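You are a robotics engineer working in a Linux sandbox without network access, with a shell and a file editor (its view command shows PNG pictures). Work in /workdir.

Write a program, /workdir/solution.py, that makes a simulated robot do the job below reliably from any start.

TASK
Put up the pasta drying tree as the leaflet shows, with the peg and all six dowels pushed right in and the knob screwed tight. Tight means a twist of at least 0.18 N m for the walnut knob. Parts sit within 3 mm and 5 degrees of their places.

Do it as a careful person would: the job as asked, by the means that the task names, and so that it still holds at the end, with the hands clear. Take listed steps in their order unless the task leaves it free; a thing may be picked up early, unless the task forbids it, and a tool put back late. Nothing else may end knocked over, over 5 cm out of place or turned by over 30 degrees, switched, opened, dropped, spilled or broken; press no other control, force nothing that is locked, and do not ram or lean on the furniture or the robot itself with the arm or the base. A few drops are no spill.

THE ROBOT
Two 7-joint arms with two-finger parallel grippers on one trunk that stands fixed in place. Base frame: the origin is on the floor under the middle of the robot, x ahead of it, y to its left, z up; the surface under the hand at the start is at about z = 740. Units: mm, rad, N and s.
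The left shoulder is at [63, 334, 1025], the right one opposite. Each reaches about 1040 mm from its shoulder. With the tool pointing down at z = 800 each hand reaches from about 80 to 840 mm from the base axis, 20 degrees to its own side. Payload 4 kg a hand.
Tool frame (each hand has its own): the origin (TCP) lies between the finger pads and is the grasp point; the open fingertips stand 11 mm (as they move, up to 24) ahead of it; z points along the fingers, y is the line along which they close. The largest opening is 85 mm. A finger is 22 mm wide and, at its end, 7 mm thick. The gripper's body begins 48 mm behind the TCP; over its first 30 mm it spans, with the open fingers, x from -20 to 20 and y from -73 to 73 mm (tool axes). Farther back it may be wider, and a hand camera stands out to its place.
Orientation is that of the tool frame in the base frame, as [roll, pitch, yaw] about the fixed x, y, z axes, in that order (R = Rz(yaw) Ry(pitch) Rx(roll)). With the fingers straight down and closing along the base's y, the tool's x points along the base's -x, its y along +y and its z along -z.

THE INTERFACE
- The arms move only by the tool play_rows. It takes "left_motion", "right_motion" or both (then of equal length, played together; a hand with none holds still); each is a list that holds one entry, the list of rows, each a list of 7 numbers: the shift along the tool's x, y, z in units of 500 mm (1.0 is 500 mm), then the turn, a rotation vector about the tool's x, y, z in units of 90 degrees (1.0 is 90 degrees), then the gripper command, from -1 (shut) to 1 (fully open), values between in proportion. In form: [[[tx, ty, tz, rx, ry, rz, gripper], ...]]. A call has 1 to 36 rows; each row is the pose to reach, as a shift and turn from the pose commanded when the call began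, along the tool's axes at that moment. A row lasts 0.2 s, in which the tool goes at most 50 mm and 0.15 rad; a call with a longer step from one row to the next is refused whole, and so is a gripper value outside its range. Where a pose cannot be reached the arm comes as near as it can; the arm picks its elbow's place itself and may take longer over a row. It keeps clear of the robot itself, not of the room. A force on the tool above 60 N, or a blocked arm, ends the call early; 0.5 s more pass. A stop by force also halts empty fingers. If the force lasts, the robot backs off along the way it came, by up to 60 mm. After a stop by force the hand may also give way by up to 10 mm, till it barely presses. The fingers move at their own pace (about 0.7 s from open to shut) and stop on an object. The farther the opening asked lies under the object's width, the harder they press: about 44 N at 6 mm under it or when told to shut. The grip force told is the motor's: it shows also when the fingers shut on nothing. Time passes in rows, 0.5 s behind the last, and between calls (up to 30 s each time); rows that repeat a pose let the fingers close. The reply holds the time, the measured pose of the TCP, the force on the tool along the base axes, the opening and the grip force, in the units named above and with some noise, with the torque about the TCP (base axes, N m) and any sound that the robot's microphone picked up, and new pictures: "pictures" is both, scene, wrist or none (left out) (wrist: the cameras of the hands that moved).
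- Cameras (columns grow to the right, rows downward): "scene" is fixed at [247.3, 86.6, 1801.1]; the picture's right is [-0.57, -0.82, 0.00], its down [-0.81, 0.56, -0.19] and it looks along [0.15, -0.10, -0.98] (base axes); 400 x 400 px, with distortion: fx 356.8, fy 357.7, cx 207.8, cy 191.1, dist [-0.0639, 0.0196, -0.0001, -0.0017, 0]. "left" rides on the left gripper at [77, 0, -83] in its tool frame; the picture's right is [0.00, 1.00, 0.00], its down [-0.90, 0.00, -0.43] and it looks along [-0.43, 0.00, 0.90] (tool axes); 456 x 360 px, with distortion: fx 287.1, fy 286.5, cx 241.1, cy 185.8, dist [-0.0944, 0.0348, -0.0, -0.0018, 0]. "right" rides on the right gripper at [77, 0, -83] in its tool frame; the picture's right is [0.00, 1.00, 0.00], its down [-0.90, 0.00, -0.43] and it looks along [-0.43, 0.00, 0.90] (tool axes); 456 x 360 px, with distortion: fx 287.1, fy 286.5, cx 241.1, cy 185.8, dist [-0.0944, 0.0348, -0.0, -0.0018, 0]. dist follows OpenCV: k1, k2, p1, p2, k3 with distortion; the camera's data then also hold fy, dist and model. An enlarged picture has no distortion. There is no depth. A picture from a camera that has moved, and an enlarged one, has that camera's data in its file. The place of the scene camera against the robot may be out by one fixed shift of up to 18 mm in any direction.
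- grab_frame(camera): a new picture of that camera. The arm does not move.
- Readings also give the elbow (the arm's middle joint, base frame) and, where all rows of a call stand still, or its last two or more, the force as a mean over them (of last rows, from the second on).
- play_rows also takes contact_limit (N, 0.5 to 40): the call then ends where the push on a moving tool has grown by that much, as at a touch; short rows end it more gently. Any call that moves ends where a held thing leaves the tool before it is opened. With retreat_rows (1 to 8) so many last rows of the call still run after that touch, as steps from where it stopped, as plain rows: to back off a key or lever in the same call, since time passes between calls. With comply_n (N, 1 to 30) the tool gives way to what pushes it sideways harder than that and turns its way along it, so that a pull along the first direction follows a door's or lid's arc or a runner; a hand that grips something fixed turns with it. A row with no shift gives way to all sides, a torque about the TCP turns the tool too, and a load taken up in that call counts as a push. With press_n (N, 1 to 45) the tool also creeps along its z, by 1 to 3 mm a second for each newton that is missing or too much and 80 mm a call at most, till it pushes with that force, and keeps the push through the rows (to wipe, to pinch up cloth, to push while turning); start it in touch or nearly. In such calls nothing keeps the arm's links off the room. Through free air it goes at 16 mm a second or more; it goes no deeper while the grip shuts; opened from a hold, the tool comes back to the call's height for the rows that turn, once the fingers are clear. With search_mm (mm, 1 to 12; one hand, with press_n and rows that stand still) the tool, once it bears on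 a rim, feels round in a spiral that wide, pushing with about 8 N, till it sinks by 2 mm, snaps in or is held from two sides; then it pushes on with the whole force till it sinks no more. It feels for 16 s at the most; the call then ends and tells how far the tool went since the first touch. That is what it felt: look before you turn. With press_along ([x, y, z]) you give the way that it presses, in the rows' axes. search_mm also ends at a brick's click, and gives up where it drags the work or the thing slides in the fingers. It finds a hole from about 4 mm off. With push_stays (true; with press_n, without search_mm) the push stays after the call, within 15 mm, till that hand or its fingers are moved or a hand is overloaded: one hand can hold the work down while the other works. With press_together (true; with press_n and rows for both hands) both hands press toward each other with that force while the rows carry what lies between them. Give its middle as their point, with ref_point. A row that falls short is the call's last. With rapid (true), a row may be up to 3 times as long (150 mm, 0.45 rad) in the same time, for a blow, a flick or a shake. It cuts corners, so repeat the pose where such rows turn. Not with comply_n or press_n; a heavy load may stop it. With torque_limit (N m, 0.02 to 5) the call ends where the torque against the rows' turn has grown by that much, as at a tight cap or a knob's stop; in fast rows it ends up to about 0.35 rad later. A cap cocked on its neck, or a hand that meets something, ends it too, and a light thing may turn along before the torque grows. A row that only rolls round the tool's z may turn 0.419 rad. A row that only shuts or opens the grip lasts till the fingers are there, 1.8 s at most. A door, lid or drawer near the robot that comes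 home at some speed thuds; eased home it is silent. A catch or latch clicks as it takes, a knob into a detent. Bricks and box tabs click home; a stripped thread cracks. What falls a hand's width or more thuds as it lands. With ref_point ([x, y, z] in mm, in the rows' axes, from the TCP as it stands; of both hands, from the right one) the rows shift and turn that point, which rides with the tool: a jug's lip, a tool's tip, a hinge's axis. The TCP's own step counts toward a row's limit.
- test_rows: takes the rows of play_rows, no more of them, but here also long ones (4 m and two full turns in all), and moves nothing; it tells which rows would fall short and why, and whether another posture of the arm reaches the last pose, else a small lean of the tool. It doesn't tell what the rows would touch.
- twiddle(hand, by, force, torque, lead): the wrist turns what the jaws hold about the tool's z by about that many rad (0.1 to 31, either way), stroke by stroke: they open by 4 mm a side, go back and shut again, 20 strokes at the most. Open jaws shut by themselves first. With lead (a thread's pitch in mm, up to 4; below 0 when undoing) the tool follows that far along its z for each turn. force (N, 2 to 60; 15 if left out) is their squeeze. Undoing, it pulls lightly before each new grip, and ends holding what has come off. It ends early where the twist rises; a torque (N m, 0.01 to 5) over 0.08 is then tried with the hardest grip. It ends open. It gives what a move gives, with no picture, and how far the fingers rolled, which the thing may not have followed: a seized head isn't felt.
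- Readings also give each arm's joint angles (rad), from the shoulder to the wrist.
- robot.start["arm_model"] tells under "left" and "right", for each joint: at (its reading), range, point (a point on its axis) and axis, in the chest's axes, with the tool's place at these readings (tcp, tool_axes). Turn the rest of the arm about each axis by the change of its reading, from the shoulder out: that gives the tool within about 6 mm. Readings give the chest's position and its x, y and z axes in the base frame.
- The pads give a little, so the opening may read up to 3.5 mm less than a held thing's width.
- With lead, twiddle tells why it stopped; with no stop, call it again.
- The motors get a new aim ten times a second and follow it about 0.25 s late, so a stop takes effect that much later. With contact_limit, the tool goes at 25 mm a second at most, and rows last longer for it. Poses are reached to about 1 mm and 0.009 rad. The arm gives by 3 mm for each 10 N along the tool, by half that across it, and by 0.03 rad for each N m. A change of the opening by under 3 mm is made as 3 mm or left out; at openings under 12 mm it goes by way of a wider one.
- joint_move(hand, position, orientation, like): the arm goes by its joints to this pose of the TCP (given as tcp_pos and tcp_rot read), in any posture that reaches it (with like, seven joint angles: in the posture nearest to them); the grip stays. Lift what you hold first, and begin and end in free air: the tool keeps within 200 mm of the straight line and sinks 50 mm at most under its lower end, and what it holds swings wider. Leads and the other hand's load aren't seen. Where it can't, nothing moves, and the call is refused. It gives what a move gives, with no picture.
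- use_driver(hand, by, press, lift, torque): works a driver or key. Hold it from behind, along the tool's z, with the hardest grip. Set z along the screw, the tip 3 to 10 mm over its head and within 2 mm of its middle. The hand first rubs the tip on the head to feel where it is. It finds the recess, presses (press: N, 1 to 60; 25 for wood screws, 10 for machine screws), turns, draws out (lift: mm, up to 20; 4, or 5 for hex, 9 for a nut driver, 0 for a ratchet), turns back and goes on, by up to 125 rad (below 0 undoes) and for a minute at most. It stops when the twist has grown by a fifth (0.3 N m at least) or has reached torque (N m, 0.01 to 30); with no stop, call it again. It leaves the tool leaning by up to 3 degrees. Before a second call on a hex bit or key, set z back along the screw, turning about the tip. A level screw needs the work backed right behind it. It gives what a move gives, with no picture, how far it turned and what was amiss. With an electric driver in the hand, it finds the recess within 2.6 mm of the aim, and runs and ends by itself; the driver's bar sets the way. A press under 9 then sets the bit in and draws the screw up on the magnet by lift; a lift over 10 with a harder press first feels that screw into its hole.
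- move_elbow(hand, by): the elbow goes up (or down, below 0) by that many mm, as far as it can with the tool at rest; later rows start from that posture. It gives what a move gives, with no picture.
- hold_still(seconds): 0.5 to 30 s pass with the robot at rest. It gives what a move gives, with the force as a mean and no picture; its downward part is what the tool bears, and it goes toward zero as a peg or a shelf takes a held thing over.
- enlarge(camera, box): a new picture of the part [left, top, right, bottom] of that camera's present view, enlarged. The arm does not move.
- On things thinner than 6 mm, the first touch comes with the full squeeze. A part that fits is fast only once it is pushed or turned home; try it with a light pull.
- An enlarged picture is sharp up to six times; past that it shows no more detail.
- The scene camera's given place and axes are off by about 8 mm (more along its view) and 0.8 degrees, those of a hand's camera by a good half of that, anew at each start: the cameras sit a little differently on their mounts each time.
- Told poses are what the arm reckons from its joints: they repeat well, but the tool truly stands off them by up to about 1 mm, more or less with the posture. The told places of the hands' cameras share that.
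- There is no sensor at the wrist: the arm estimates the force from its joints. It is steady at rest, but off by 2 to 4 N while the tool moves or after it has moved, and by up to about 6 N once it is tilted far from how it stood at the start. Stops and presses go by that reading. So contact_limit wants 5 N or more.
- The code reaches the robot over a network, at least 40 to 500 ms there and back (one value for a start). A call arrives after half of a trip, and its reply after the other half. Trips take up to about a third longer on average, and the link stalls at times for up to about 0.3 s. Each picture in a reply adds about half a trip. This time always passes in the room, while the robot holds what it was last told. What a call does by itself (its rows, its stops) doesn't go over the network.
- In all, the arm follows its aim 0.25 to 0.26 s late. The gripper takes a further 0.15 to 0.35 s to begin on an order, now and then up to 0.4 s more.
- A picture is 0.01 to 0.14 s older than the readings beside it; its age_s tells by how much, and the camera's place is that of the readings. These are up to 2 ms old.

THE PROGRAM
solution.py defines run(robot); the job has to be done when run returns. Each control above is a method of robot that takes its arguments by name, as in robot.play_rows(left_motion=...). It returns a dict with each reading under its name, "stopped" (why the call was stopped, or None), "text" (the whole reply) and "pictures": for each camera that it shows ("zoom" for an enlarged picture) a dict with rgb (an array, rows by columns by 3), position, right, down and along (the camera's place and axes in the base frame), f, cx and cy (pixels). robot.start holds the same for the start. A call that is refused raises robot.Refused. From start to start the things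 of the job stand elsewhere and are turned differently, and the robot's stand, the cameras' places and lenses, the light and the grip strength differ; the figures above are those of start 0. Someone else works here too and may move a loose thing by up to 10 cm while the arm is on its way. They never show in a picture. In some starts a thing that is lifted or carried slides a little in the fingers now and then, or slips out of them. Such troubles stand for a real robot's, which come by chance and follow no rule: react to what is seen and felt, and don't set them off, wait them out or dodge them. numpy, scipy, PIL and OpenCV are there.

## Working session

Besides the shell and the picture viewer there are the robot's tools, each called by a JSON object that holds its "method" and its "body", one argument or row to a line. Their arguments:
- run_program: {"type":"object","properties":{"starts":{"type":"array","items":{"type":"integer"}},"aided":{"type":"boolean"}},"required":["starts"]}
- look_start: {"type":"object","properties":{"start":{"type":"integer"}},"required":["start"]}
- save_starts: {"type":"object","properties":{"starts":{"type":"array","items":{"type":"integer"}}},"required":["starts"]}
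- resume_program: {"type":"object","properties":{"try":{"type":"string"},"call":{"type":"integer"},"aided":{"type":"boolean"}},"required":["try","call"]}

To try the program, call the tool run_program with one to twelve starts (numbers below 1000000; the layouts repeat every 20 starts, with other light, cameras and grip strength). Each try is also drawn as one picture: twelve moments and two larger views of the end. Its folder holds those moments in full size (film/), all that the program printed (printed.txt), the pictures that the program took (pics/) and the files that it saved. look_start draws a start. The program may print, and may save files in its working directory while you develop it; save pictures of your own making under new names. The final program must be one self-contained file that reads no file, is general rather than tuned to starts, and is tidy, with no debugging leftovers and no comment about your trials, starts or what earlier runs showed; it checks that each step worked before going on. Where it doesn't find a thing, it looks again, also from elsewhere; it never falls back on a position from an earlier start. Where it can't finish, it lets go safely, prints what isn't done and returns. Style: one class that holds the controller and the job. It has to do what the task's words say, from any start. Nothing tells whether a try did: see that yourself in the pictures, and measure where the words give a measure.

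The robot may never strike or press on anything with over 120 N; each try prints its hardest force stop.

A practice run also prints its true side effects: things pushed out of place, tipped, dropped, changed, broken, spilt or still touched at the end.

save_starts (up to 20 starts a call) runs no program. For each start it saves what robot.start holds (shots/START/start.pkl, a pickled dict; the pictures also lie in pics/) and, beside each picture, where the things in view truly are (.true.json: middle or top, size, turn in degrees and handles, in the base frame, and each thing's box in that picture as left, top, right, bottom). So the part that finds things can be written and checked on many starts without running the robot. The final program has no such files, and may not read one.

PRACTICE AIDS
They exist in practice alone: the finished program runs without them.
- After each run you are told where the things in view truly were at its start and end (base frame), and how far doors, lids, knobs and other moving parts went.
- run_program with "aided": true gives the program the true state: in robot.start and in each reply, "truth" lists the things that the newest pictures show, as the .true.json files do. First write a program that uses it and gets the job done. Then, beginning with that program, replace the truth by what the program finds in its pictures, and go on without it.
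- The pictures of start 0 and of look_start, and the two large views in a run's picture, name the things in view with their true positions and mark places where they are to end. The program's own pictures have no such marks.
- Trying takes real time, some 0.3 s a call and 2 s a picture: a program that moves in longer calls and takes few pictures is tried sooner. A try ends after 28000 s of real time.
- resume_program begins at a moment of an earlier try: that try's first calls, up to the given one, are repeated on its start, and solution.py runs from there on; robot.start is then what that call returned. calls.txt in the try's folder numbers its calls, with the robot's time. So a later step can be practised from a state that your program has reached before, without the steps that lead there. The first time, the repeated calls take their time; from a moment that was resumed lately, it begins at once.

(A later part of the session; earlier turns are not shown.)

```bash
cd /workdir; tail -n +101 layouts.txt; cat > solution.py <<'EOF'
import numpy as np, cv2
from scipy.spatial.transform import Rotation as Rot

def pose(r,h): return np.array(r[h+'_tcp_pos']), Rot.from_euler('xyz',r[h+'_tcp_rot']).as_matrix()
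CAM=np.array([77,0,-83.]); 
def lookpose(target,az,el,dist,flip=False):
    # camera direction
    a=np.array([np.cos(az)*np.cos(el),np.sin(az)*np.cos(el),-np.sin(el)])
    y=np.array([-np.sin(az),np.cos(az),0.])
    if flip: y=-y
    d=np.cross(a,y)
    C=np.array([[0,1,0],[-0.902,0,-0.431],[-0.431,0,0.902]]).T
    W=np.array([y,d,a]).T
    R=Rot.from_matrix(W@C.T).as_matrix()
    return np.array(target)-a*dist-R@CAM,R
class C:
    def __init__(s,robot): s.r=robot; s.last=robot.start
    def go(s,h,p,R,g=1):
        p0,R0=pose(s.last,h)
        d=R0.T@(p-p0); w=Rot.from_matrix(R0.T@R).as_rotvec()
        n=int(max(np.linalg.norm(d)/40,np.linalg.norm(w)/0.12))+1
        rows=[list(d*k/n/500)+list(w*k/n/(np.pi/2))+[g] for k in range(1,n+1)]
        s.last=s.r.play_rows(**{h+'_motion':[rows]})
        print(s.last['text'])
def run(robot):
    c=C(robot)
    print([m for m in dir(robot) if not m.startswith('_')])
    c.go('right',*lookpose([830,-90,880],np.radians(-19),np.radians(45),330))
    r=robot.grab_frame(camera='right'); print(r.keys())
    for b in ([40,20,240,180],[220,20,420,180],[40,150,240,310],[220,150,420,310]):
        r=robot.enlarge(camera='right',box=b)
        print(r['text'],{k:(v if k!='rgb' else v.shape) for k,v in r['pictures']['zoom'].items()})
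EOF
```

```text
    walnut knob [365.0, -317.0, 754.0] [30.0, 30.0, 29.0] -31.0 0 [740.0, 769.0]
    walnut peg [315.0, -171.0, 748.0] [16.0, 62.0, 16.0] 131.0 0 [740.0, 756.0]
== 12 L [507.1, 196.2, 1014.6] R [500.4, -209.3, 1010.1] chest [0.1, 0.1, 1024.8] cam [ 135.7 -781.3 1363.1]
    beech dowel [448.0, 156.0, 761.0] [150.0, 10.0, 10.0] -31.0 6 [755.0, 766.0]
    beech post [535.0, -367.0, 751.0] [25.0, 22.0, 228.0] -14.0 90 [740.0, 762.0]
    dowel rest [492.0, 228.0, 750.0] [210.0, 120.0, 21.0] -121.0 0 [740.0, 761.0]
    leaflet [809.0, -73.0, 873.0] [420.0, 193.0, 265.0] -80.0 0 [740.0, 1005.0]
    marble foot [414.0, -72.0, 773.0] [160.0, 160.0, 66.0] -136.0 0 [740.0, 806.0]
    walnut head [607.0, -93.0, 753.0] [67.0, 58.0, 26.0] 42.0 0 [740.0, 766.0]
    walnut knob [452.0, -235.0, 754.0] [30.0, 30.0, 29.0] 67.0 0 [740.0, 769.0]
    walnut peg [379.0, -285.0, 748.0] [16.0, 62.0, 16.0] 6.0 0 [740.0, 756.0]
== 13 L [471.1, 414.1, 1019.6] R [374.4, -33.4, 1066.4] chest [0.1, -0.2, 1025.0] cam [ 421.7 -445.6 1553. ]
    beech dowel [528.0, 510.0, 761.0] [150.0, 10.0, 10.0] 10.0 6 [755.0, 766.0]
    beech post [570.0, -153.0, 751.0] [25.0, 22.0, 228.0] -2.0 90 [740.0, 762.0]
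    dowel rest [543.0, 426.0, 750.0] [210.0, 120.0, 21.0] -80.0 0 [740.0, 761.0]
    marble foot [531.0, 109.0, 773.0] [160.0, 160.0, 66.0] 75.0 0 [740.0, 806.0]
    walnut head [647.0, -104.0, 753.0] [67.0, 58.0, 26.0] 180.0 0 [740.0, 766.0]
    walnut knob [628.0, -197.0, 754.0] [30.0, 30.0, 29.0] 101.0 0 [740.0, 769.0]
    walnut peg [485.0, -45.0, 748.0] [16.0, 62.0, 16.0] 108.0 0 [740.0, 756.0]
== 14 L [439.8, 319.4, 1071.4] R [533.6, -102.9, 1017.4] chest [-0.1, 0.1, 1024.6] cam [ 458.2  790.8 1404. ]
    beech dowel [366.0, 405.0, 761.0] [150.0, 10.0, 10.0] 4.0 6 [755.0, 766.0]
    beech post [481.0, -239.0, 751.0] [25.0, 22.0, 228.0] 21.0 90 [740.0, 762.0]
    dowel rest [372.0, 319.0, 750.0] [210.0, 120.0, 21.0] -86.0 0 [740.0, 761.0]
    leaflet [843.0, 11.0, 873.0] [420.0, 193.0, 265.0] -105.0 0 [740.0, 1005.0]
    marble foot [498.0, 34.0, 773.0] [160.0, 160.0, 66.0] -151.0 0 [740.0, 806.0]
    walnut head [645.0, -137.0, 753.0] [67.0, 58.0, 26.0] 82.0 0 [740.0, 766.0]
    walnut knob [264.0, -289.0, 754.0] [30.0, 30.0, 29.0] 168.0 0 [740.0, 769.0]
    walnut peg [285.0, -158.0, 748.0] [16.0, 62.0, 16.0] 109.0 0 [740.0, 756.0]
== 15 L [496.7, 217.8, 1023.4] R [414.1, -199.5, 1094.1] chest [-0.0, -0.1, 1024.9] cam [ -25.7 -950.1 1625.2]
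    beech dowel [572.0, 94.0, 761.0] [150.0, 10.0, 10.0] -16.0 6 [755.0, 766.0]
    beech post [722.0, -358.0, 751.0] [25.0, 22.0, 228.0] -25.0 90 [740.0, 762.0]
    dowel rest [595.0, 175.0, 750.0] [210.0, 120.0, 21.0] -106.0 0 [740.0, 761.0]
    marble foot [636.0, -106.0, 773.0] [160.0, 160.0, 66.0] -80.0 0 [740.0, 806.0]
    walnut head [458.0, -426.0, 753.0] [67.0, 58.0, 26.0] -136.0 0 [740.0, 766.0]
    walnut knob [430.0, -244.0, 754.0] [30.0, 30.0, 29.0] 71.0 0 [740.0, 769.0]
    walnut peg [501.0, -118.0, 748.0] [16.0, 62.0, 16.0] -33.0 0 [740.0, 756.0]
== 16 L [413.8, 201.3, 1084.2] R [453.7, -77.9, 1049.4] chest [-0.1, -0.1, 1025.0] cam [   59.  -1181.4  1327.2]
    beech dowel [444.0, 238.0, 761.0] [150.0, 10.0, 10.0] -20.0 6 [755.0, 766.0]
    beech post [567.0, -304.0, 751.0] [25.0, 22.0, 228.0] 19.0 90 [740.0, 762.0]
    dowel rest [473.0, 317.0, 750.0] [210.0, 120.0, 21.0] -110.0 0 [740.0, 761.0]
    leaflet [757.0, 14.0, 873.0] [420.0, 193.0, 265.0] -90.0 0 [740.0, 1005.0]
    marble foot [336.0, 45.0, 773.0] [160.0, 160.0, 66.0] -164.0 0 [740.0, 806.0]
    walnut head [500.0, -58.0, 753.0] [67.0, 58.0, 26.0] -89.0 0 [740.0, 766.0]
    walnut knob [382.0, -394.0, 754.0] [30.0, 30.0, 29.0] -80.0 0 [740.0, 769.0]
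    walnut peg [309.0, -287.0, 748.0] [16.0, 62.0, 16.0] 85.0 0 [740.0, 756.0]
== 17 L [467.4, 278.3, 1075.8] R [534.3, -99.0, 988.4] chest [-0.2, 0.0, 1024.8] cam [ 480.7 -707.2 1397.8]
    beech dowel [451.0, 200.0, 761.0] [150.0, 10.0, 10.0] -19.0 6 [755.0, 766.0]
    beech post [680.0, -226.0, 751.0] [25.0, 22.0, 228.0] 7.0 90 [740.0, 762.0]
    dowel rest [479.0, 280.0, 750.0] [210.0, 120.0, 21.0] -109.0 0 [740.0, 761.0]
    leaflet [921.0, -69.0, 873.0] [420.0, 193.0, 265.0] -84.0 0 [740.0, 1005.0]
    marble foot [620.0, 22.0, 773.0] [160.0, 160.0, 66.0] -138.0 0 [740.0, 806.0]
    walnut head [565.0, -196.0, 753.0] [67.0, 58.0, 26.0] 43.0 0 [740.0, 766.0]
    walnut knob [432.0, -363.0, 754.0] [30.0, 30.0, 29.0] -55.0 0 [740.0, 769.0]
    walnut peg [429.0, -160.0, 748.0] [16.0, 62.0, 16.0] -147.0 0 [740.0, 756.0]
== 18 L [489.1, 578.1, 1007.8] R [375.4, -28.4, 1020.6] chest [0.1, 0.0, 1024.7] cam [-126.6  505.  1544.5]
    beech dowel [436.0, 463.0, 761.0] [150.0, 10.0, 10.0] 29.0 6 [755.0, 766.0]
    beech post [553.0, -134.0, 751.0] [25.0, 22.0, 228.0] -8.0 90 [740.0, 762.0]
    dowel rest [477.0, 388.0, 750.0] [210.0, 120.0, 21.0] -61.0 0 [740.0, 761.0]
    marble foot [496.0, 124.0, 773.0] [160.0, 160.0, 66.0] -132.0 0 [740.0, 806.0]
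    walnut head [378.0, -257.0, 753.0] [67.0, 58.0, 26.0] 73.0 0 [740.0, 766.0]
    walnut knob [352.0, -111.0, 754.0] [30.0, 30.0, 29.0] 105.0 0 [740.0, 769.0]
    walnut peg [297.0, -21.0, 748.0] [16.0, 62.0, 16.0] 87.0 0 [740.0, 756.0]
== 19 L [493.6, 228.7, 1046.5] R [525.8, -135.2, 985.9] chest [-0.2, -0.0, 1025.0] cam [ -56.   344.6 1580.8]
    beech dowel [470.0, 347.0, 761.0] [150.0, 10.0, 10.0] 4.0 6 [755.0, 766.0]
    beech post [515.0, -388.0, 751.0] [25.0, 22.0, 228.0] -19.0 90 [740.0, 762.0]
    dowel rest [476.0, 262.0, 750.0] [210.0, 120.0, 21.0] -86.0 0 [740.0, 761.0]
    leaflet [745.0, 64.0, 873.0] [420.0, 193.0, 265.0] -86.0 0 [740.0, 1005.0]
    marble foot [499.0, -37.0, 773.0] [160.0, 160.0, 66.0] -100.0 0 [740.0, 806.0]
    walnut head [337.0, -162.0, 753.0] [67.0, 58.0, 26.0] -154.0 0 [740.0, 766.0]
    walnut knob [636.0, -332.0, 754.0] [30.0, 30.0, 29.0] 57.0 0 [740.0, 769.0]
    walnut peg [430.0, -237.0, 748.0] [16.0, 62.0, 16.0] -98.0 0 [740.0, 756.0]
```

{"method": "run_program", "body": {
  "starts": [0],
  "aided": true
}}

```text
start 0: the program ran to its end; ended at 3 s after 6 calls; force stops 0; side effects: none; picture: runs/002_start0/film.png
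truly, at the start (base frame, mm): marble foot middle [521.0, -22.0, 773.0], turned -9.0 degrees; beech post middle [633.0, -284.0, 751.0], turned 9.0 degrees; walnut peg middle [473.0, -151.0, 748.0], turned -90.0 degrees; walnut head middle [390.0, -310.0, 753.0], turned 130.0 degrees; beech dowel middle [351.0, 300.0, 761.0], turned 5.0 degrees; beech dowel middle [354.0, 266.0, 761.0], turned 5.0 degrees; beech dowel middle [357.0, 233.0, 761.0], turned 5.0 degrees; beech dowel middle [360.0, 199.0, 761.0], turned 5.0 degrees; beech dowel middle [363.0, 165.0, 761.0], turned 5.0 degrees; beech dowel middle [365.0, 131.0, 761.0], turned 5.0 degrees; walnut knob middle [381.0, -102.0, 754.0], turned -141.0 degrees; dowel rest middle [358.0, 215.0, 750.0], turned -85.0 degrees; leaflet middle [856.0, -99.0, 873.0], turned -109.0 degrees
truly, at the end (base frame, mm): marble foot middle [521.0, -22.0, 773.0], turned -9.0 degrees; beech post middle [633.0, -284.0, 751.0], turned 9.0 degrees; walnut peg middle [473.0, -151.0, 748.0], turned -90.0 degrees; walnut head middle [390.0, -310.0, 753.0], turned 130.0 degrees; beech dowel middle [351.0, 300.0, 761.0], turned 5.0 degrees; beech dowel middle [354.0, 266.0, 761.0], turned 5.0 degrees; beech dowel middle [357.0, 233.0, 761.0], turned 5.0 degrees; beech dowel middle [360.0, 199.0, 761.0], turned 5.0 degrees; beech dowel middle [363.0, 165.0, 761.0], turned 5.0 degrees; beech dowel middle [365.0, 131.0, 761.0], turned 5.0 degrees; walnut knob middle [381.0, -102.0, 754.0], turned -141.0 degrees; leaflet middle [856.0, -99.0, 873.0], turned -109.0 degrees; dowel rest middle [358.0, 215.0, 750.0], turned -85.0 degrees
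['Refused', 'start']
t: 1.8
left_tcp_pos: [520.0, 351.0, 1033.7]
left_tcp_rot: [-3.142, 0.002, -3.14]
left_wrist_force: [1.4, -0.3, 0.1]
left_wrist_torque: [-0.02, 0.23, -0.06]
left_opening: 85.3
left_gripper_force: 0.1
left_joint angles: [0.632, 0.534, 1.124, 1.457, -0.48, 1.447, -2.648]
left_elbow: [242.0, 208.1, 1383.9]
right_tcp_pos: [704.1, -47.6, 1060.4]
right_tcp_rot: [3.141, 0.339, 2.812]
right_wrist_force: [-1.0, 0.5, -1.9]
right_wrist_torque: [-0.37, -0.28, -0.21]
right_opening: 85.3
right_gripper_force: 0.0
right_joint angles: [0.421, 0.904, -0.443, 0.504, 0.628, 1.573, 2.206]
right_elbow: [363.1, -201.1, 1287.2]
right joints allow a turn about the tool's z of: [5.411, -0.873]
chest position: [0.0, 0.1, 1024.9]
chest axes: [[1.0, 0.0, 0.0], [0.0, 1.0, 0.0], [0.0, 0.0, 1.0]]
dict_keys(['stopped', 'text', 'taken', 'truth', 'pictures'])
2.12 times; it has an f, cx and cy of its own {'position': array([ 610.1,  -13.9, 1113.5]), 'right': array([ 3.247e-01,  9.458e-01, -7.000e-04]), 'down': array([ 0.6718, -0.2301,  0.7041]), 'along': array([ 0.6658, -0.2291, -0.7101]), 'f': 607.7, 'cx': 453.5, 'cy': 371.8, 'age_s': 0.112, 'rgb': (360, 456, 3)}
2.11 times; it has an f, cx and cy of its own {'position': array([ 609.7,  -13.7, 1113.8]), 'right': array([3.24e-01, 9.46e-01, 5.00e-04]), 'down': array([ 0.6708, -0.2301,  0.705 ]), 'along': array([ 0.6672, -0.2281, -0.7092]), 'f': 606.7, 'cx': 50.0, 'cy': 371.8, 'age_s': 0.134, 'rgb': (360, 456, 3)}
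2.14 times; it has an f, cx and cy of its own {'position': array([ 609.7,  -13.9, 1114. ]), 'right': array([3.241e-01, 9.460e-01, 7.000e-04]), 'down': array([ 0.6708, -0.2302,  0.705 ]), 'along': array([ 0.6672, -0.228 , -0.7092]), 'f': 614.2, 'cx': 454.5, 'cy': 79.7, 'age_s': 0.116, 'rgb': (360, 456, 3)}
2.14 times; it has an f, cx and cy of its own {'position': array([ 609.7,  -13.9, 1113.9]), 'right': array([3.239e-01, 9.461e-01, 7.000e-04]), 'down': array([ 0.6709, -0.2302,  0.705 ]), 'along': array([ 0.6672, -0.2279, -0.7092]), 'f': 614.6, 'cx': 49.2, 'cy': 79.6, 'age_s': 0.115, 'rgb': (360, 456, 3)}
```

```bash
cd /workdir; ls -R runs/002_start0; cat runs/002_start0/calls.txt; python3 -c "
import cv2,glob,numpy as np
f=sorted(glob.glob('runs/002_start0/pics/*zoom*.png'))
i=[cv2.resize(cv2.imread(x),None,fx=1.7,fy=1.7,interpolation=cv2.INTER_CUBIC) for x in f]
cv2.imwrite('view/a.png',np.vstack([np.hstack(i[:2]),np.hstack(i[2:4])]))"
```

```text
runs/002_start0:
calls.txt
film
film.png
pics
printed.txt
solution.py

runs/002_start0/film:
00_0s.png
01_0s.png
02_0s.png
03_0s.png
04_0s.png
05_0s.png
06_3s.png
07_3s.png
08_3s.png
09_3s.png
10_3s.png
11_3s.png

runs/002_start0/pics:
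000_left.json
000_left.png
000_right.json
000_right.png
000_scene.json
000_scene.png
002_right.json
002_right.png
003_zoom.json
003_zoom.png
004_zoom.json
004_zoom.png
005_zoom.json
005_zoom.png
006_zoom.json
006_zoom.png
1 1.8 s play_rows
2 1.9 s grab_frame
3 2.1 s enlarge
4 2.3 s enlarge
5 2.5 s enlarge
6 2.7 s enlarge
```

View /workdir/view/a.png

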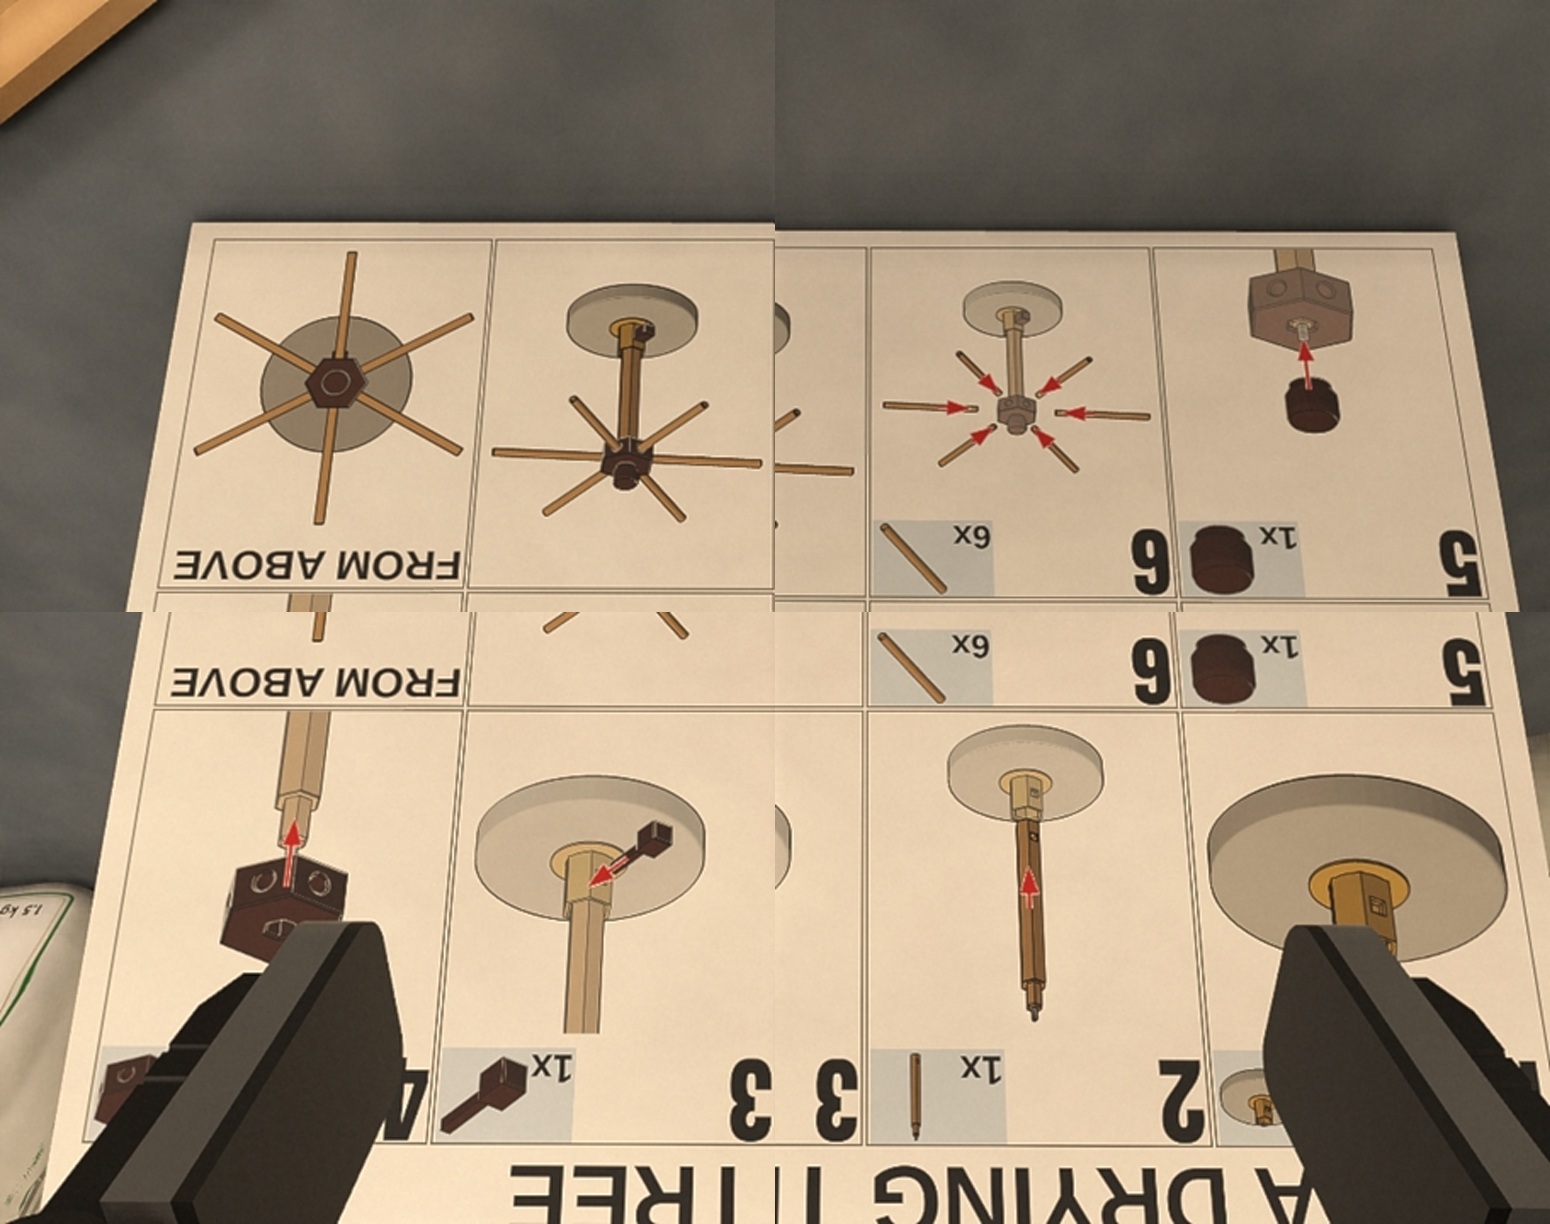

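View /workdir/runs/002_start0/film.png

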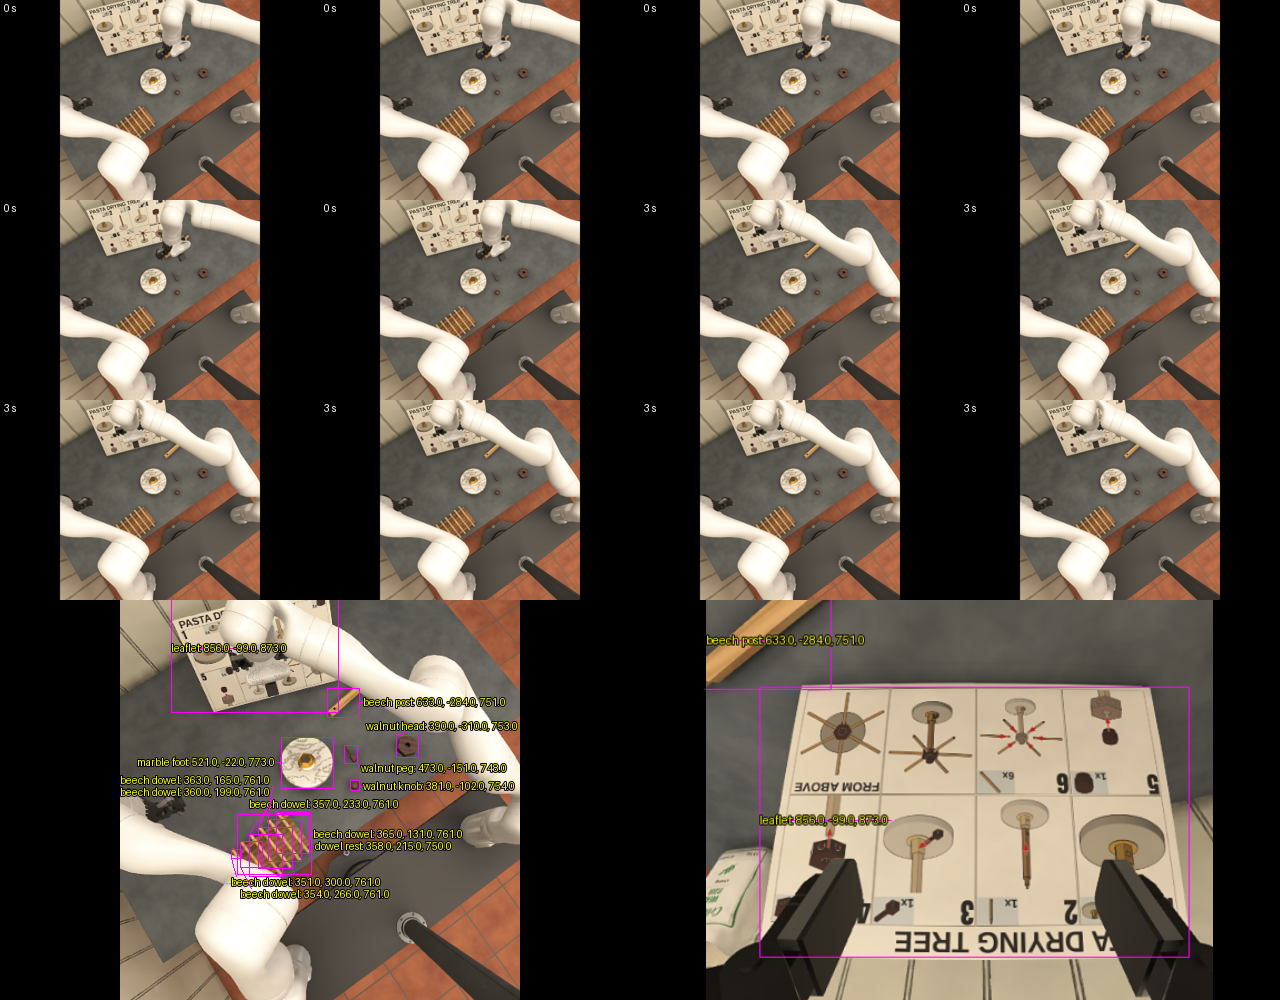

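```bash
cd /workdir; cat > probe_base.py <<'EOF'
import numpy as np, cv2, pickle
from scipy.spatial.transform import Rotation as Rot

def pose(r,h): return np.array(r[h+'_tcp_pos']), Rot.from_euler('xyz',r[h+'_tcp_rot']).as_matrix()
CAM=np.array([77,0,-83.]); 
def lookpose(target,az,el,dist,flip=False):
    az=np.radians(az); el=np.radians(el)
    a=np.array([np.cos(az)*np.cos(el),np.sin(az)*np.cos(el),-np.sin(el)])
    y=np.array([-np.sin(az),np.cos(az),0.])
    if flip: y=-y
    d=np.cross(a,y)
    C=np.array([[0,1,0],[-0.902,0,-0.431],[-0.431,0,0.902]]).T
    W=np.array([y,d,a]).T
    R=Rot.from_matrix(W@C.T).as_matrix()
    return np.array(target)-a*dist-R@CAM,R
class C:
    def __init__(s,robot): s.r=robot; s.last=robot.start
    def go(s,h,p,R,g=1,**kw):
        p0,R0=pose(s.last,h)
        d=R0.T@(p-p0); w=Rot.from_matrix(R0.T@R).as_rotvec()
        n=int(max(np.linalg.norm(d)/40,np.linalg.norm(w)/0.12))+1
        rows=[list(d*k/n/500)+list(w*k/n/(np.pi/2))+[g] for k in range(1,n+1)]
        rows+=[rows[-1]]*2
        s.last=s.r.play_rows(**{h+'_motion':[rows]},**kw)
        print(h,'go err',np.round(pose(s.last,h)[0]-p,1),s.last['stopped'],s.last[h+'_joint angles'])
    def zoom(s,h,target,size):
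        p,R=pose(s.last,h)
        c=p+R@CAM
        C=R@np.array([[0,1,0],[-0.902,0,-0.431],[-0.431,0,0.902]]).T
        v=C.T@(np.array(target)-c)
        u=241+287*v[0]/v[2]; w=186+287*v[1]/v[2]; r=287*size/2/v[2]
        return s.r.enlarge(camera=h,box=[int(u-r*456/360),int(w-r),int(u+r*456/360),int(w+r)])
EOF
cat probe_base.py > solution.py; cat >> solution.py <<'EOF'
def run(robot):
    c=C(robot)
    print(robot.start['truth'])
    def look(h,t,az,el,d,size,flip=False):
        c.go(h,*lookpose(t,az,el,d,flip)); r=c.zoom(h,t,size); print(r['text'])
    look('right',[521,-22,790],0,89,220,90)
    look('right',[521,-22,790],0,45,220,90)
    look('right',[521,-22,790],81,45,220,90)
    look('right',[473,-151,748],0,89,200,80)
    look('right',[473,-151,748],70,50,200,80)
    look('right',[381,-102,754],70,45,200,60)
    look('right',[381,-102,754],0,89,200,60)
    look('right',[390,-310,753],0,89,200,80)
    look('right',[390,-310,753],10,45,200,80)
    look('right',[648,-378,751],0,89,200,80)
    look('right',[618,-190,751],0,89,200,80)
    look('right',[648,-378,751],30,50,200,80)
    look('left',[358,215,760],0,89,300,220)
    look('left',[358,215,760],0,45,250,160)
    look('left',[358,265,760],-80,45,250,160)
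    look('left',[290,215,760],0,60,200,60)
EOF
```

```text
(no output)
```

{"method": "run_program", "body": {
  "starts": [0],
  "aided": true
}}

```text
start 0: the program ran to its end; ended at 43 s after 32 calls; force stops 0; side effects: none; picture: runs/003_start0/film.png
truly, at the start (base frame, mm): marble foot middle [521.0, -22.0, 773.0], turned -9.0 degrees; beech post middle [633.0, -284.0, 751.0], turned 9.0 degrees; walnut peg middle [473.0, -151.0, 748.0], turned -90.0 degrees; walnut head middle [390.0, -310.0, 753.0], turned 130.0 degrees; beech dowel middle [351.0, 300.0, 761.0], turned 5.0 degrees; beech dowel middle [354.0, 266.0, 761.0], turned 5.0 degrees; beech dowel middle [357.0, 233.0, 761.0], turned 5.0 degrees; beech dowel middle [360.0, 199.0, 761.0], turned 5.0 degrees; beech dowel middle [363.0, 165.0, 761.0], turned 5.0 degrees; beech dowel middle [365.0, 131.0, 761.0], turned 5.0 degrees; walnut knob middle [381.0, -102.0, 754.0], turned -141.0 degrees; dowel rest middle [358.0, 215.0, 750.0], turned -85.0 degrees; leaflet middle [856.0, -99.0, 873.0], turned -109.0 degrees
truly, at the end (base frame, mm): marble foot middle [521.0, -22.0, 773.0], turned -9.0 degrees; beech post middle [633.0, -284.0, 751.0], turned 9.0 degrees; walnut peg middle [473.0, -151.0, 748.0], turned -90.0 degrees; walnut head middle [390.0, -310.0, 753.0], turned 130.0 degrees; beech dowel middle [351.0, 300.0, 761.0], turned 5.0 degrees; beech dowel middle [354.0, 266.0, 761.0], turned 5.0 degrees; beech dowel middle [357.0, 233.0, 761.0], turned 5.0 degrees; beech dowel middle [360.0, 199.0, 761.0], turned 5.0 degrees; beech dowel middle [363.0, 165.0, 761.0], turned 5.0 degrees; beech dowel middle [365.0, 131.0, 761.0], turned 5.0 degrees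; walnut knob middle [381.0, -102.0, 754.0], turned -141.0 degrees; dowel rest middle [358.0, 215.0, 750.0], turned -85.0 degrees; leaflet middle [856.0, -99.0, 873.0], turned -109.0 degrees; bag of flour middle [965.0, -610.0, 834.0], turned -98.0 degrees
 rest', 'centre': [358.0, 215.0, 750.0], 'size': [210.0, 120.0, 21.0], 'yaw': -85.0, 'tilt': 0, 'foot_top_z': [740.0, 761.0]}, {'name': 'leaflet', 'centre': [856.0, -99.0, 873.0], 'size': [420.0, 193.0, 265.0], 'yaw': -109.0, 'tilt': 0, 'foot_top_z': [740.0, 1005.0]}]
right go err [ 0.3 -0.3 -0.3] None [0.339, 1.185, -0.621, 0.487, 0.316, 1.901, 2.485]
3.03 times; it has an f, cx and cy of its own
right go err [0.  0.  0.6] None [0.49, 0.536, -0.438, 1.805, 0.74, 0.742, 1.758]
3.03 times; it has an f, cx and cy of its own
right go err [-0.5  1.7 -1.3] None [-0.216, 1.627, -2.147, 1.698, 1.581, 1.808, 3.067]
3.01 times; it has an f, cx and cy of its own
right go err [-0.7 -0.1  0.8] None [-0.182, 1.365, -1.484, 1.183, 0.984, 1.798, 2.107]
3.11 times; it has an f, cx and cy of its own
right go err [-0.1  0.1 -0.5] None [-0.564, 1.433, -1.792, 1.997, 1.41, 1.468, 2.897]
3.09 times; it has an f, cx and cy of its own
right go err [-0.2 -0.2 -0.4] None [-0.497, 1.391, -1.833, 2.304, 1.463, 1.365, 2.506]
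4.15 times; it has an f, cx and cy of its own
right go err [0.  0.5 0.3] None [-0.157, 1.319, -1.499, 1.471, 0.901, 1.642, 1.841]
4.15 times; it has an f, cx and cy of its own
right go err [-0.7 -0.1  0.6] None [-0.621, 1.325, -1.55, 1.639, 0.965, 1.761, 2.105]
3.11 times; it has an f, cx and cy of its own
right go err [4.9 0.6 0.6] None [-0.902, 1.159, -1.796, 2.525, 1.447, 1.339, 1.613]
3.06 times; it has an f, cx and cy of its own
right go err [-17.5   4.3  -0.8] None [-0.147, 1.422, -1.346, 0.229, 1.281, 2.054, 3.067]
3.06 times; it has an f, cx and cy of its own
right go err [  1.8 -30.    0. ] None [0.115, 1.398, -0.726, 0.143, 0.621, 2.044, 2.908]
3.06 times; it has an f, cx and cy of its own
right go err [-0.1  0.8 -0.6] None [-0.82, 1.082, -1.239, 1.578, 1.079, 1.025, 3.06]
3.09 times; it has an f, cx and cy of its own
left go err [ 0.1  0.  -0.1] None [0.866, 0.667, 1.03, 1.632, -0.482, 1.607, -2.861]
1.65 times; it has an f, cx and cy of its own
left go err [11.5  0.6  7.2] None [1.993, 0.529, 1.909, 2.527, -0.801, 0.682, -2.641]
1.91 times; it has an f, cx and cy of its own
left go err [ -51.6 -124.5    7.5] stopped in row 1 (left hand): the arm was blocked (arm near the robot's body); the commanded pose is now the measured one [1.986, 0.541, 1.916, 2.527, -0.81, 0.696, -2.625]
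1.88 times; it has an f, cx and cy of its own
left go err [-0.  -0.6 -0.1] None [1.679, 0.55, 1.599, 2.501, -0.841, 0.763, -2.59]
4.10 times; it has an f, cx and cy of its own
```

```bash
cd /workdir; cat > mont.py <<'EOF'
import cv2,glob,sys,numpy as np,os
def mont(files,out='view/a.png',cols=4,scale=1.0):
    ims=[]
    for f in files:
        i=cv2.imread(f) if isinstance(f,str) else f
        i=cv2.resize(i,(int(456*scale),int(360*scale)),interpolation=cv2.INTER_CUBIC if scale>1 else cv2.INTER_AREA)
        if isinstance(f,str): cv2.putText(i,os.path.basename(f)[:-4],(3,14),0,0.5,(0,255,255),1)
        ims.append(i)
    while len(ims)%cols: ims.append(np.zeros_like(ims[0]))
    cv2.imwrite(out,np.vstack([np.hstack(ims[r:r+cols]) for r in range(0,len(ims),cols)]))
if __name__=='__main__':
    mont(sys.argv[3:],cols=int(sys.argv[1]),scale=float(sys.argv[2]))
EOF
python3 mont.py 4 1 runs/003_start0/pics/*zoom.png
```

```text
(no output)
```

View /workdir/view/a.png

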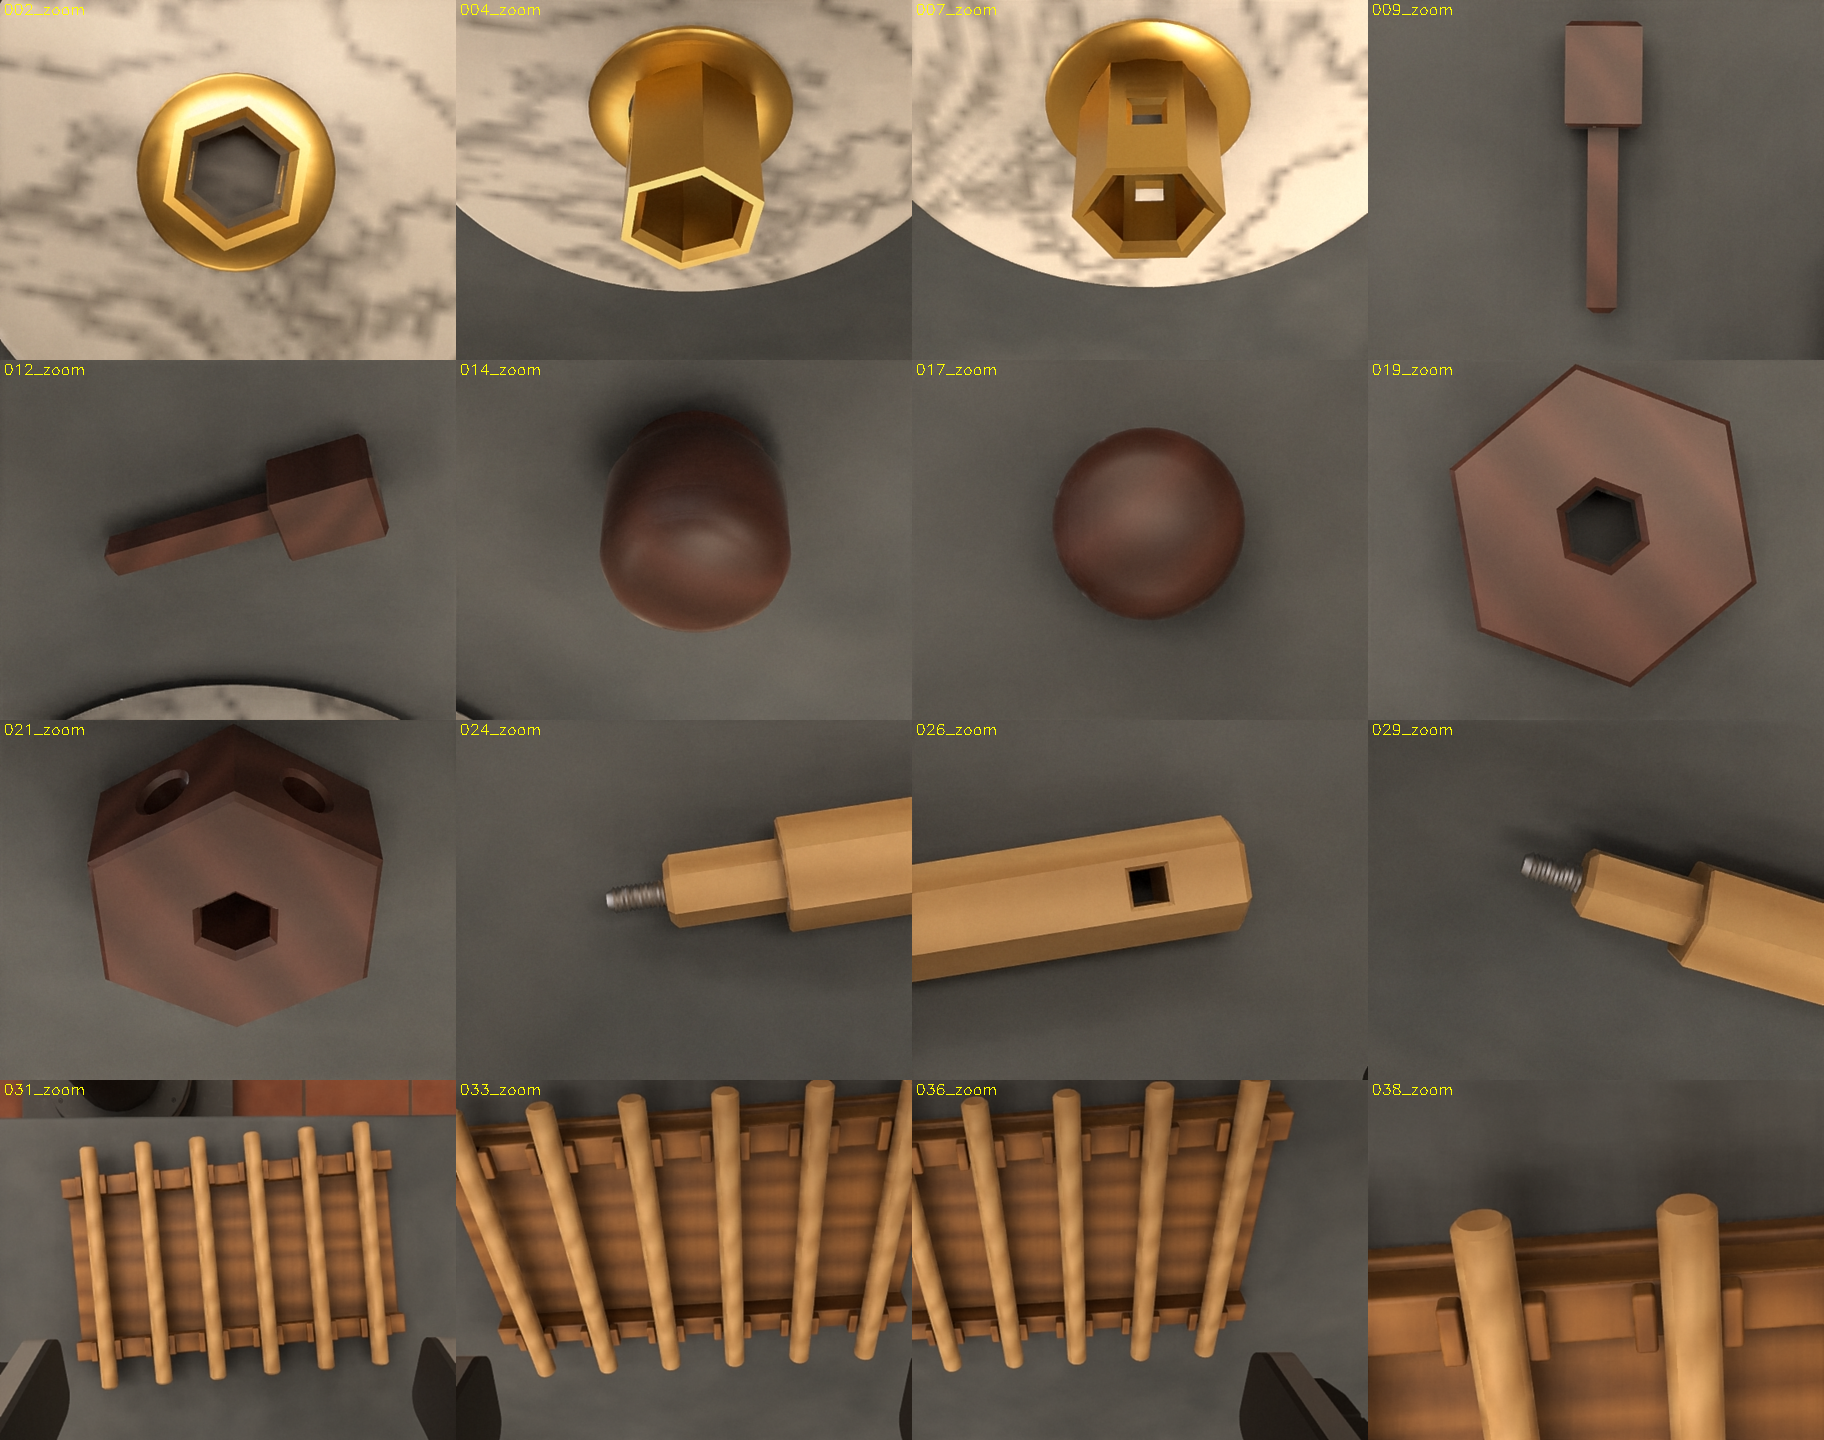

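```bash
cd /workdir; python3 -c "
import pickle,numpy as np
from scipy.spatial.transform import Rotation as Rot
np.set_printoptions(precision=3,suppress=True,linewidth=200)
for i in range(0,20,2):
    s=pickle.load(open(f'shots/{i}/start.pkl','rb'))
    for h in ['left','right']:
        p=np.array(s[h+'_tcp_pos']);R=Rot.from_euler('xyz',s[h+'_tcp_rot']).as_matrix()
        c=s['pictures'][h]
        print(i,h,R.T@(c['position']-p),R.T@c['along'],c['f'],c.get('fy'),c['cx'],c['cy'],c.get('dist'),c['rgb'].shape,s[h+'_opening'])
"
python3 mont.py 5 0.8 shots/{1,2,3,4,7,10,13,16,17,18}/pics/000_{right,left}.png
cat probe_base.py > solution.py; cat >> solution.py <<'EOF'
def down(yaw,tilt=0):
    return (Rot.from_euler('z',yaw,degrees=True)*Rot.from_euler('y',tilt,degrees=True)).as_matrix()@np.diag([-1.,1,-1])
def run(robot):
    c=C(robot)
    c.go('left',np.array([480,200,900.]),down(0),g=-0.75)
    c.go('right',*lookpose([480,200,1000],90,25,400))
    robot.grab_frame(camera='right')
    c.go('left',np.array([480,200,900.]),down(90),g=-0.75)
    robot.grab_frame(camera='right')
    robot.grab_frame(camera='left')
    c.go('left',np.array([480,200,900.]),down(90),g=1)
    robot.grab_frame(camera='right')
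    c.go('left',np.array([480,330,1000.]),down(0),g=1)
    c.go('right',np.array([521,-22,950.]),down(-9))
    c.go('right',np.array([521,-22,805.]),down(-9))
    c.go('right',np.array([521,-22,805.]),down(-9),g=-1); print(robot.hold_still(seconds=1)['text'])
    c.go('right',np.array([521,-22,805.]),down(-39),g=-1); print(c.last['text'])
    c.go('right',np.array([521,-2,805.]),down(-39),g=-1); print(c.last['text'])
    c.go('right',np.array([521,-2,820.]),down(-39),g=-1); print(robot.hold_still(seconds=1)['text'])
    c.go('right',np.array([581,60,820.]),down(-99),g=-1)
    c.go('right',np.array([581,60,805.]),down(-99),g=-1)
    c.go('right',np.array([581,60,805.]),down(-99),g=1)
    c.go('right',np.array([581,60,905.]),down(-99),g=1)
    robot.grab_frame(camera='right')
EOF
```

```text
0 left [ 77.236  -0.543 -82.455] [-0.429  0.001  0.903] 287.1 286.5 241.1 185.8 [-0.094  0.035 -0.    -0.002  0.   ] (360, 456, 3) 85.3
0 right [ 76.299   0.655 -83.599] [-0.429  0.001  0.903] 287.1 286.5 241.1 185.8 [-0.094  0.035 -0.    -0.002  0.   ] (360, 456, 3) 85.3
2 left [ 77.6    -0.488 -82.9  ] [-0.43  -0.002  0.903] 287.1 286.5 241.1 185.8 [-0.094  0.035 -0.    -0.002  0.   ] (360, 456, 3) 85.3
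2 right [ 76.499   0.556 -83.8  ] [-0.43  -0.002  0.903] 287.1 286.5 241.1 185.8 [-0.094  0.035 -0.    -0.002  0.   ] (360, 456, 3) 85.3
4 left [ 77.501  -0.227 -83.   ] [-0.43  -0.     0.903] 287.1 286.5 241.1 185.8 [-0.094  0.035 -0.    -0.002  0.   ] (360, 456, 3) 85.2
4 right [ 76.2     0.235 -83.7  ] [-0.43   0.001  0.903] 287.1 286.5 241.1 185.8 [-0.094  0.035 -0.    -0.002  0.   ] (360, 456, 3) 85.2
6 left [ 76.804  -1.056 -82.898] [-0.43  -0.001  0.903] 287.1 286.5 241.1 185.8 [-0.094  0.035 -0.    -0.002  0.   ] (360, 456, 3) 85.2
6 right [ 76.65    0.903 -83.73 ] [-0.43  -0.002  0.903] 287.1 286.5 241.1 185.8 [-0.094  0.035 -0.    -0.002  0.   ] (360, 456, 3) 85.2
8 left [ 76.4     1.182 -83.101] [-0.429  0.002  0.903] 287.1 286.5 241.1 185.8 [-0.094  0.035 -0.    -0.002  0.   ] (360, 456, 3) 85.0
8 right [ 76.901  -0.989 -83.9  ] [-0.429  0.001  0.904] 287.1 286.5 241.1 185.8 [-0.094  0.035 -0.    -0.002  0.   ] (360, 456, 3) 85.0
10 left [ 76.035   0.188 -82.652] [-0.431  0.001  0.902] 287.1 286.5 241.1 185.8 [-0.094  0.035 -0.    -0.002  0.   ] (360, 456, 3) 85.0
10 right [ 77.6     0.166 -83.9  ] [-0.432  0.     0.902] 287.1 286.5 241.1 185.8 [-0.094  0.035 -0.    -0.002  0.   ] (360, 456, 3) 85.0
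12 left [ 78.5    -0.041 -82.8  ] [-0.43  -0.001  0.903] 287.1 286.5 241.1 185.8 [-0.094  0.035 -0.    -0.002  0.   ] (360, 456, 3) 85.3
12 right [ 75.9     0.171 -83.5  ] [-0.43   0.     0.903] 287.1 286.5 241.1 185.8 [-0.094  0.035 -0.    -0.002  0.   ] (360, 456, 3) 85.3
14 left [ 76.501  -0.912 -82.7  ] [-0.431  0.002  0.902] 287.1 286.5 241.1 185.8 [-0.094  0.035 -0.    -0.002  0.   ] (360, 456, 3) 85.1
14 right [ 77.132   0.68  -83.654] [-0.429  0.     0.903] 287.1 286.5 241.1 185.8 [-0.094  0.035 -0.    -0.002  0.   ] (360, 456, 3) 85.1
16 left [ 76.766  -1.461 -82.333] [-0.431  0.     0.902] 287.1 286.5 241.1 185.8 [-0.094  0.035 -0.    -0.002  0.   ] (360, 456, 3) 85.1
16 right [ 76.834   0.727 -83.453] [-0.43  -0.001  0.903] 287.1 286.5 241.1 185.8 [-0.094  0.035 -0.    -0.002  0.   ] (360, 456, 3) 85.1
18 left [ 76.5    -0.865 -82.8  ] [-0.429  0.002  0.903] 287.1 286.5 241.1 185.8 [-0.094  0.035 -0.    -0.002  0.   ] (360, 456, 3) 85.0
18 right [ 76.754   0.623 -82.332] [-0.429  0.002  0.903] 287.1 286.5 241.1 185.8 [-0.094  0.035 -0.    -0.002  0.   ] (360, 456, 3) 85.0
```

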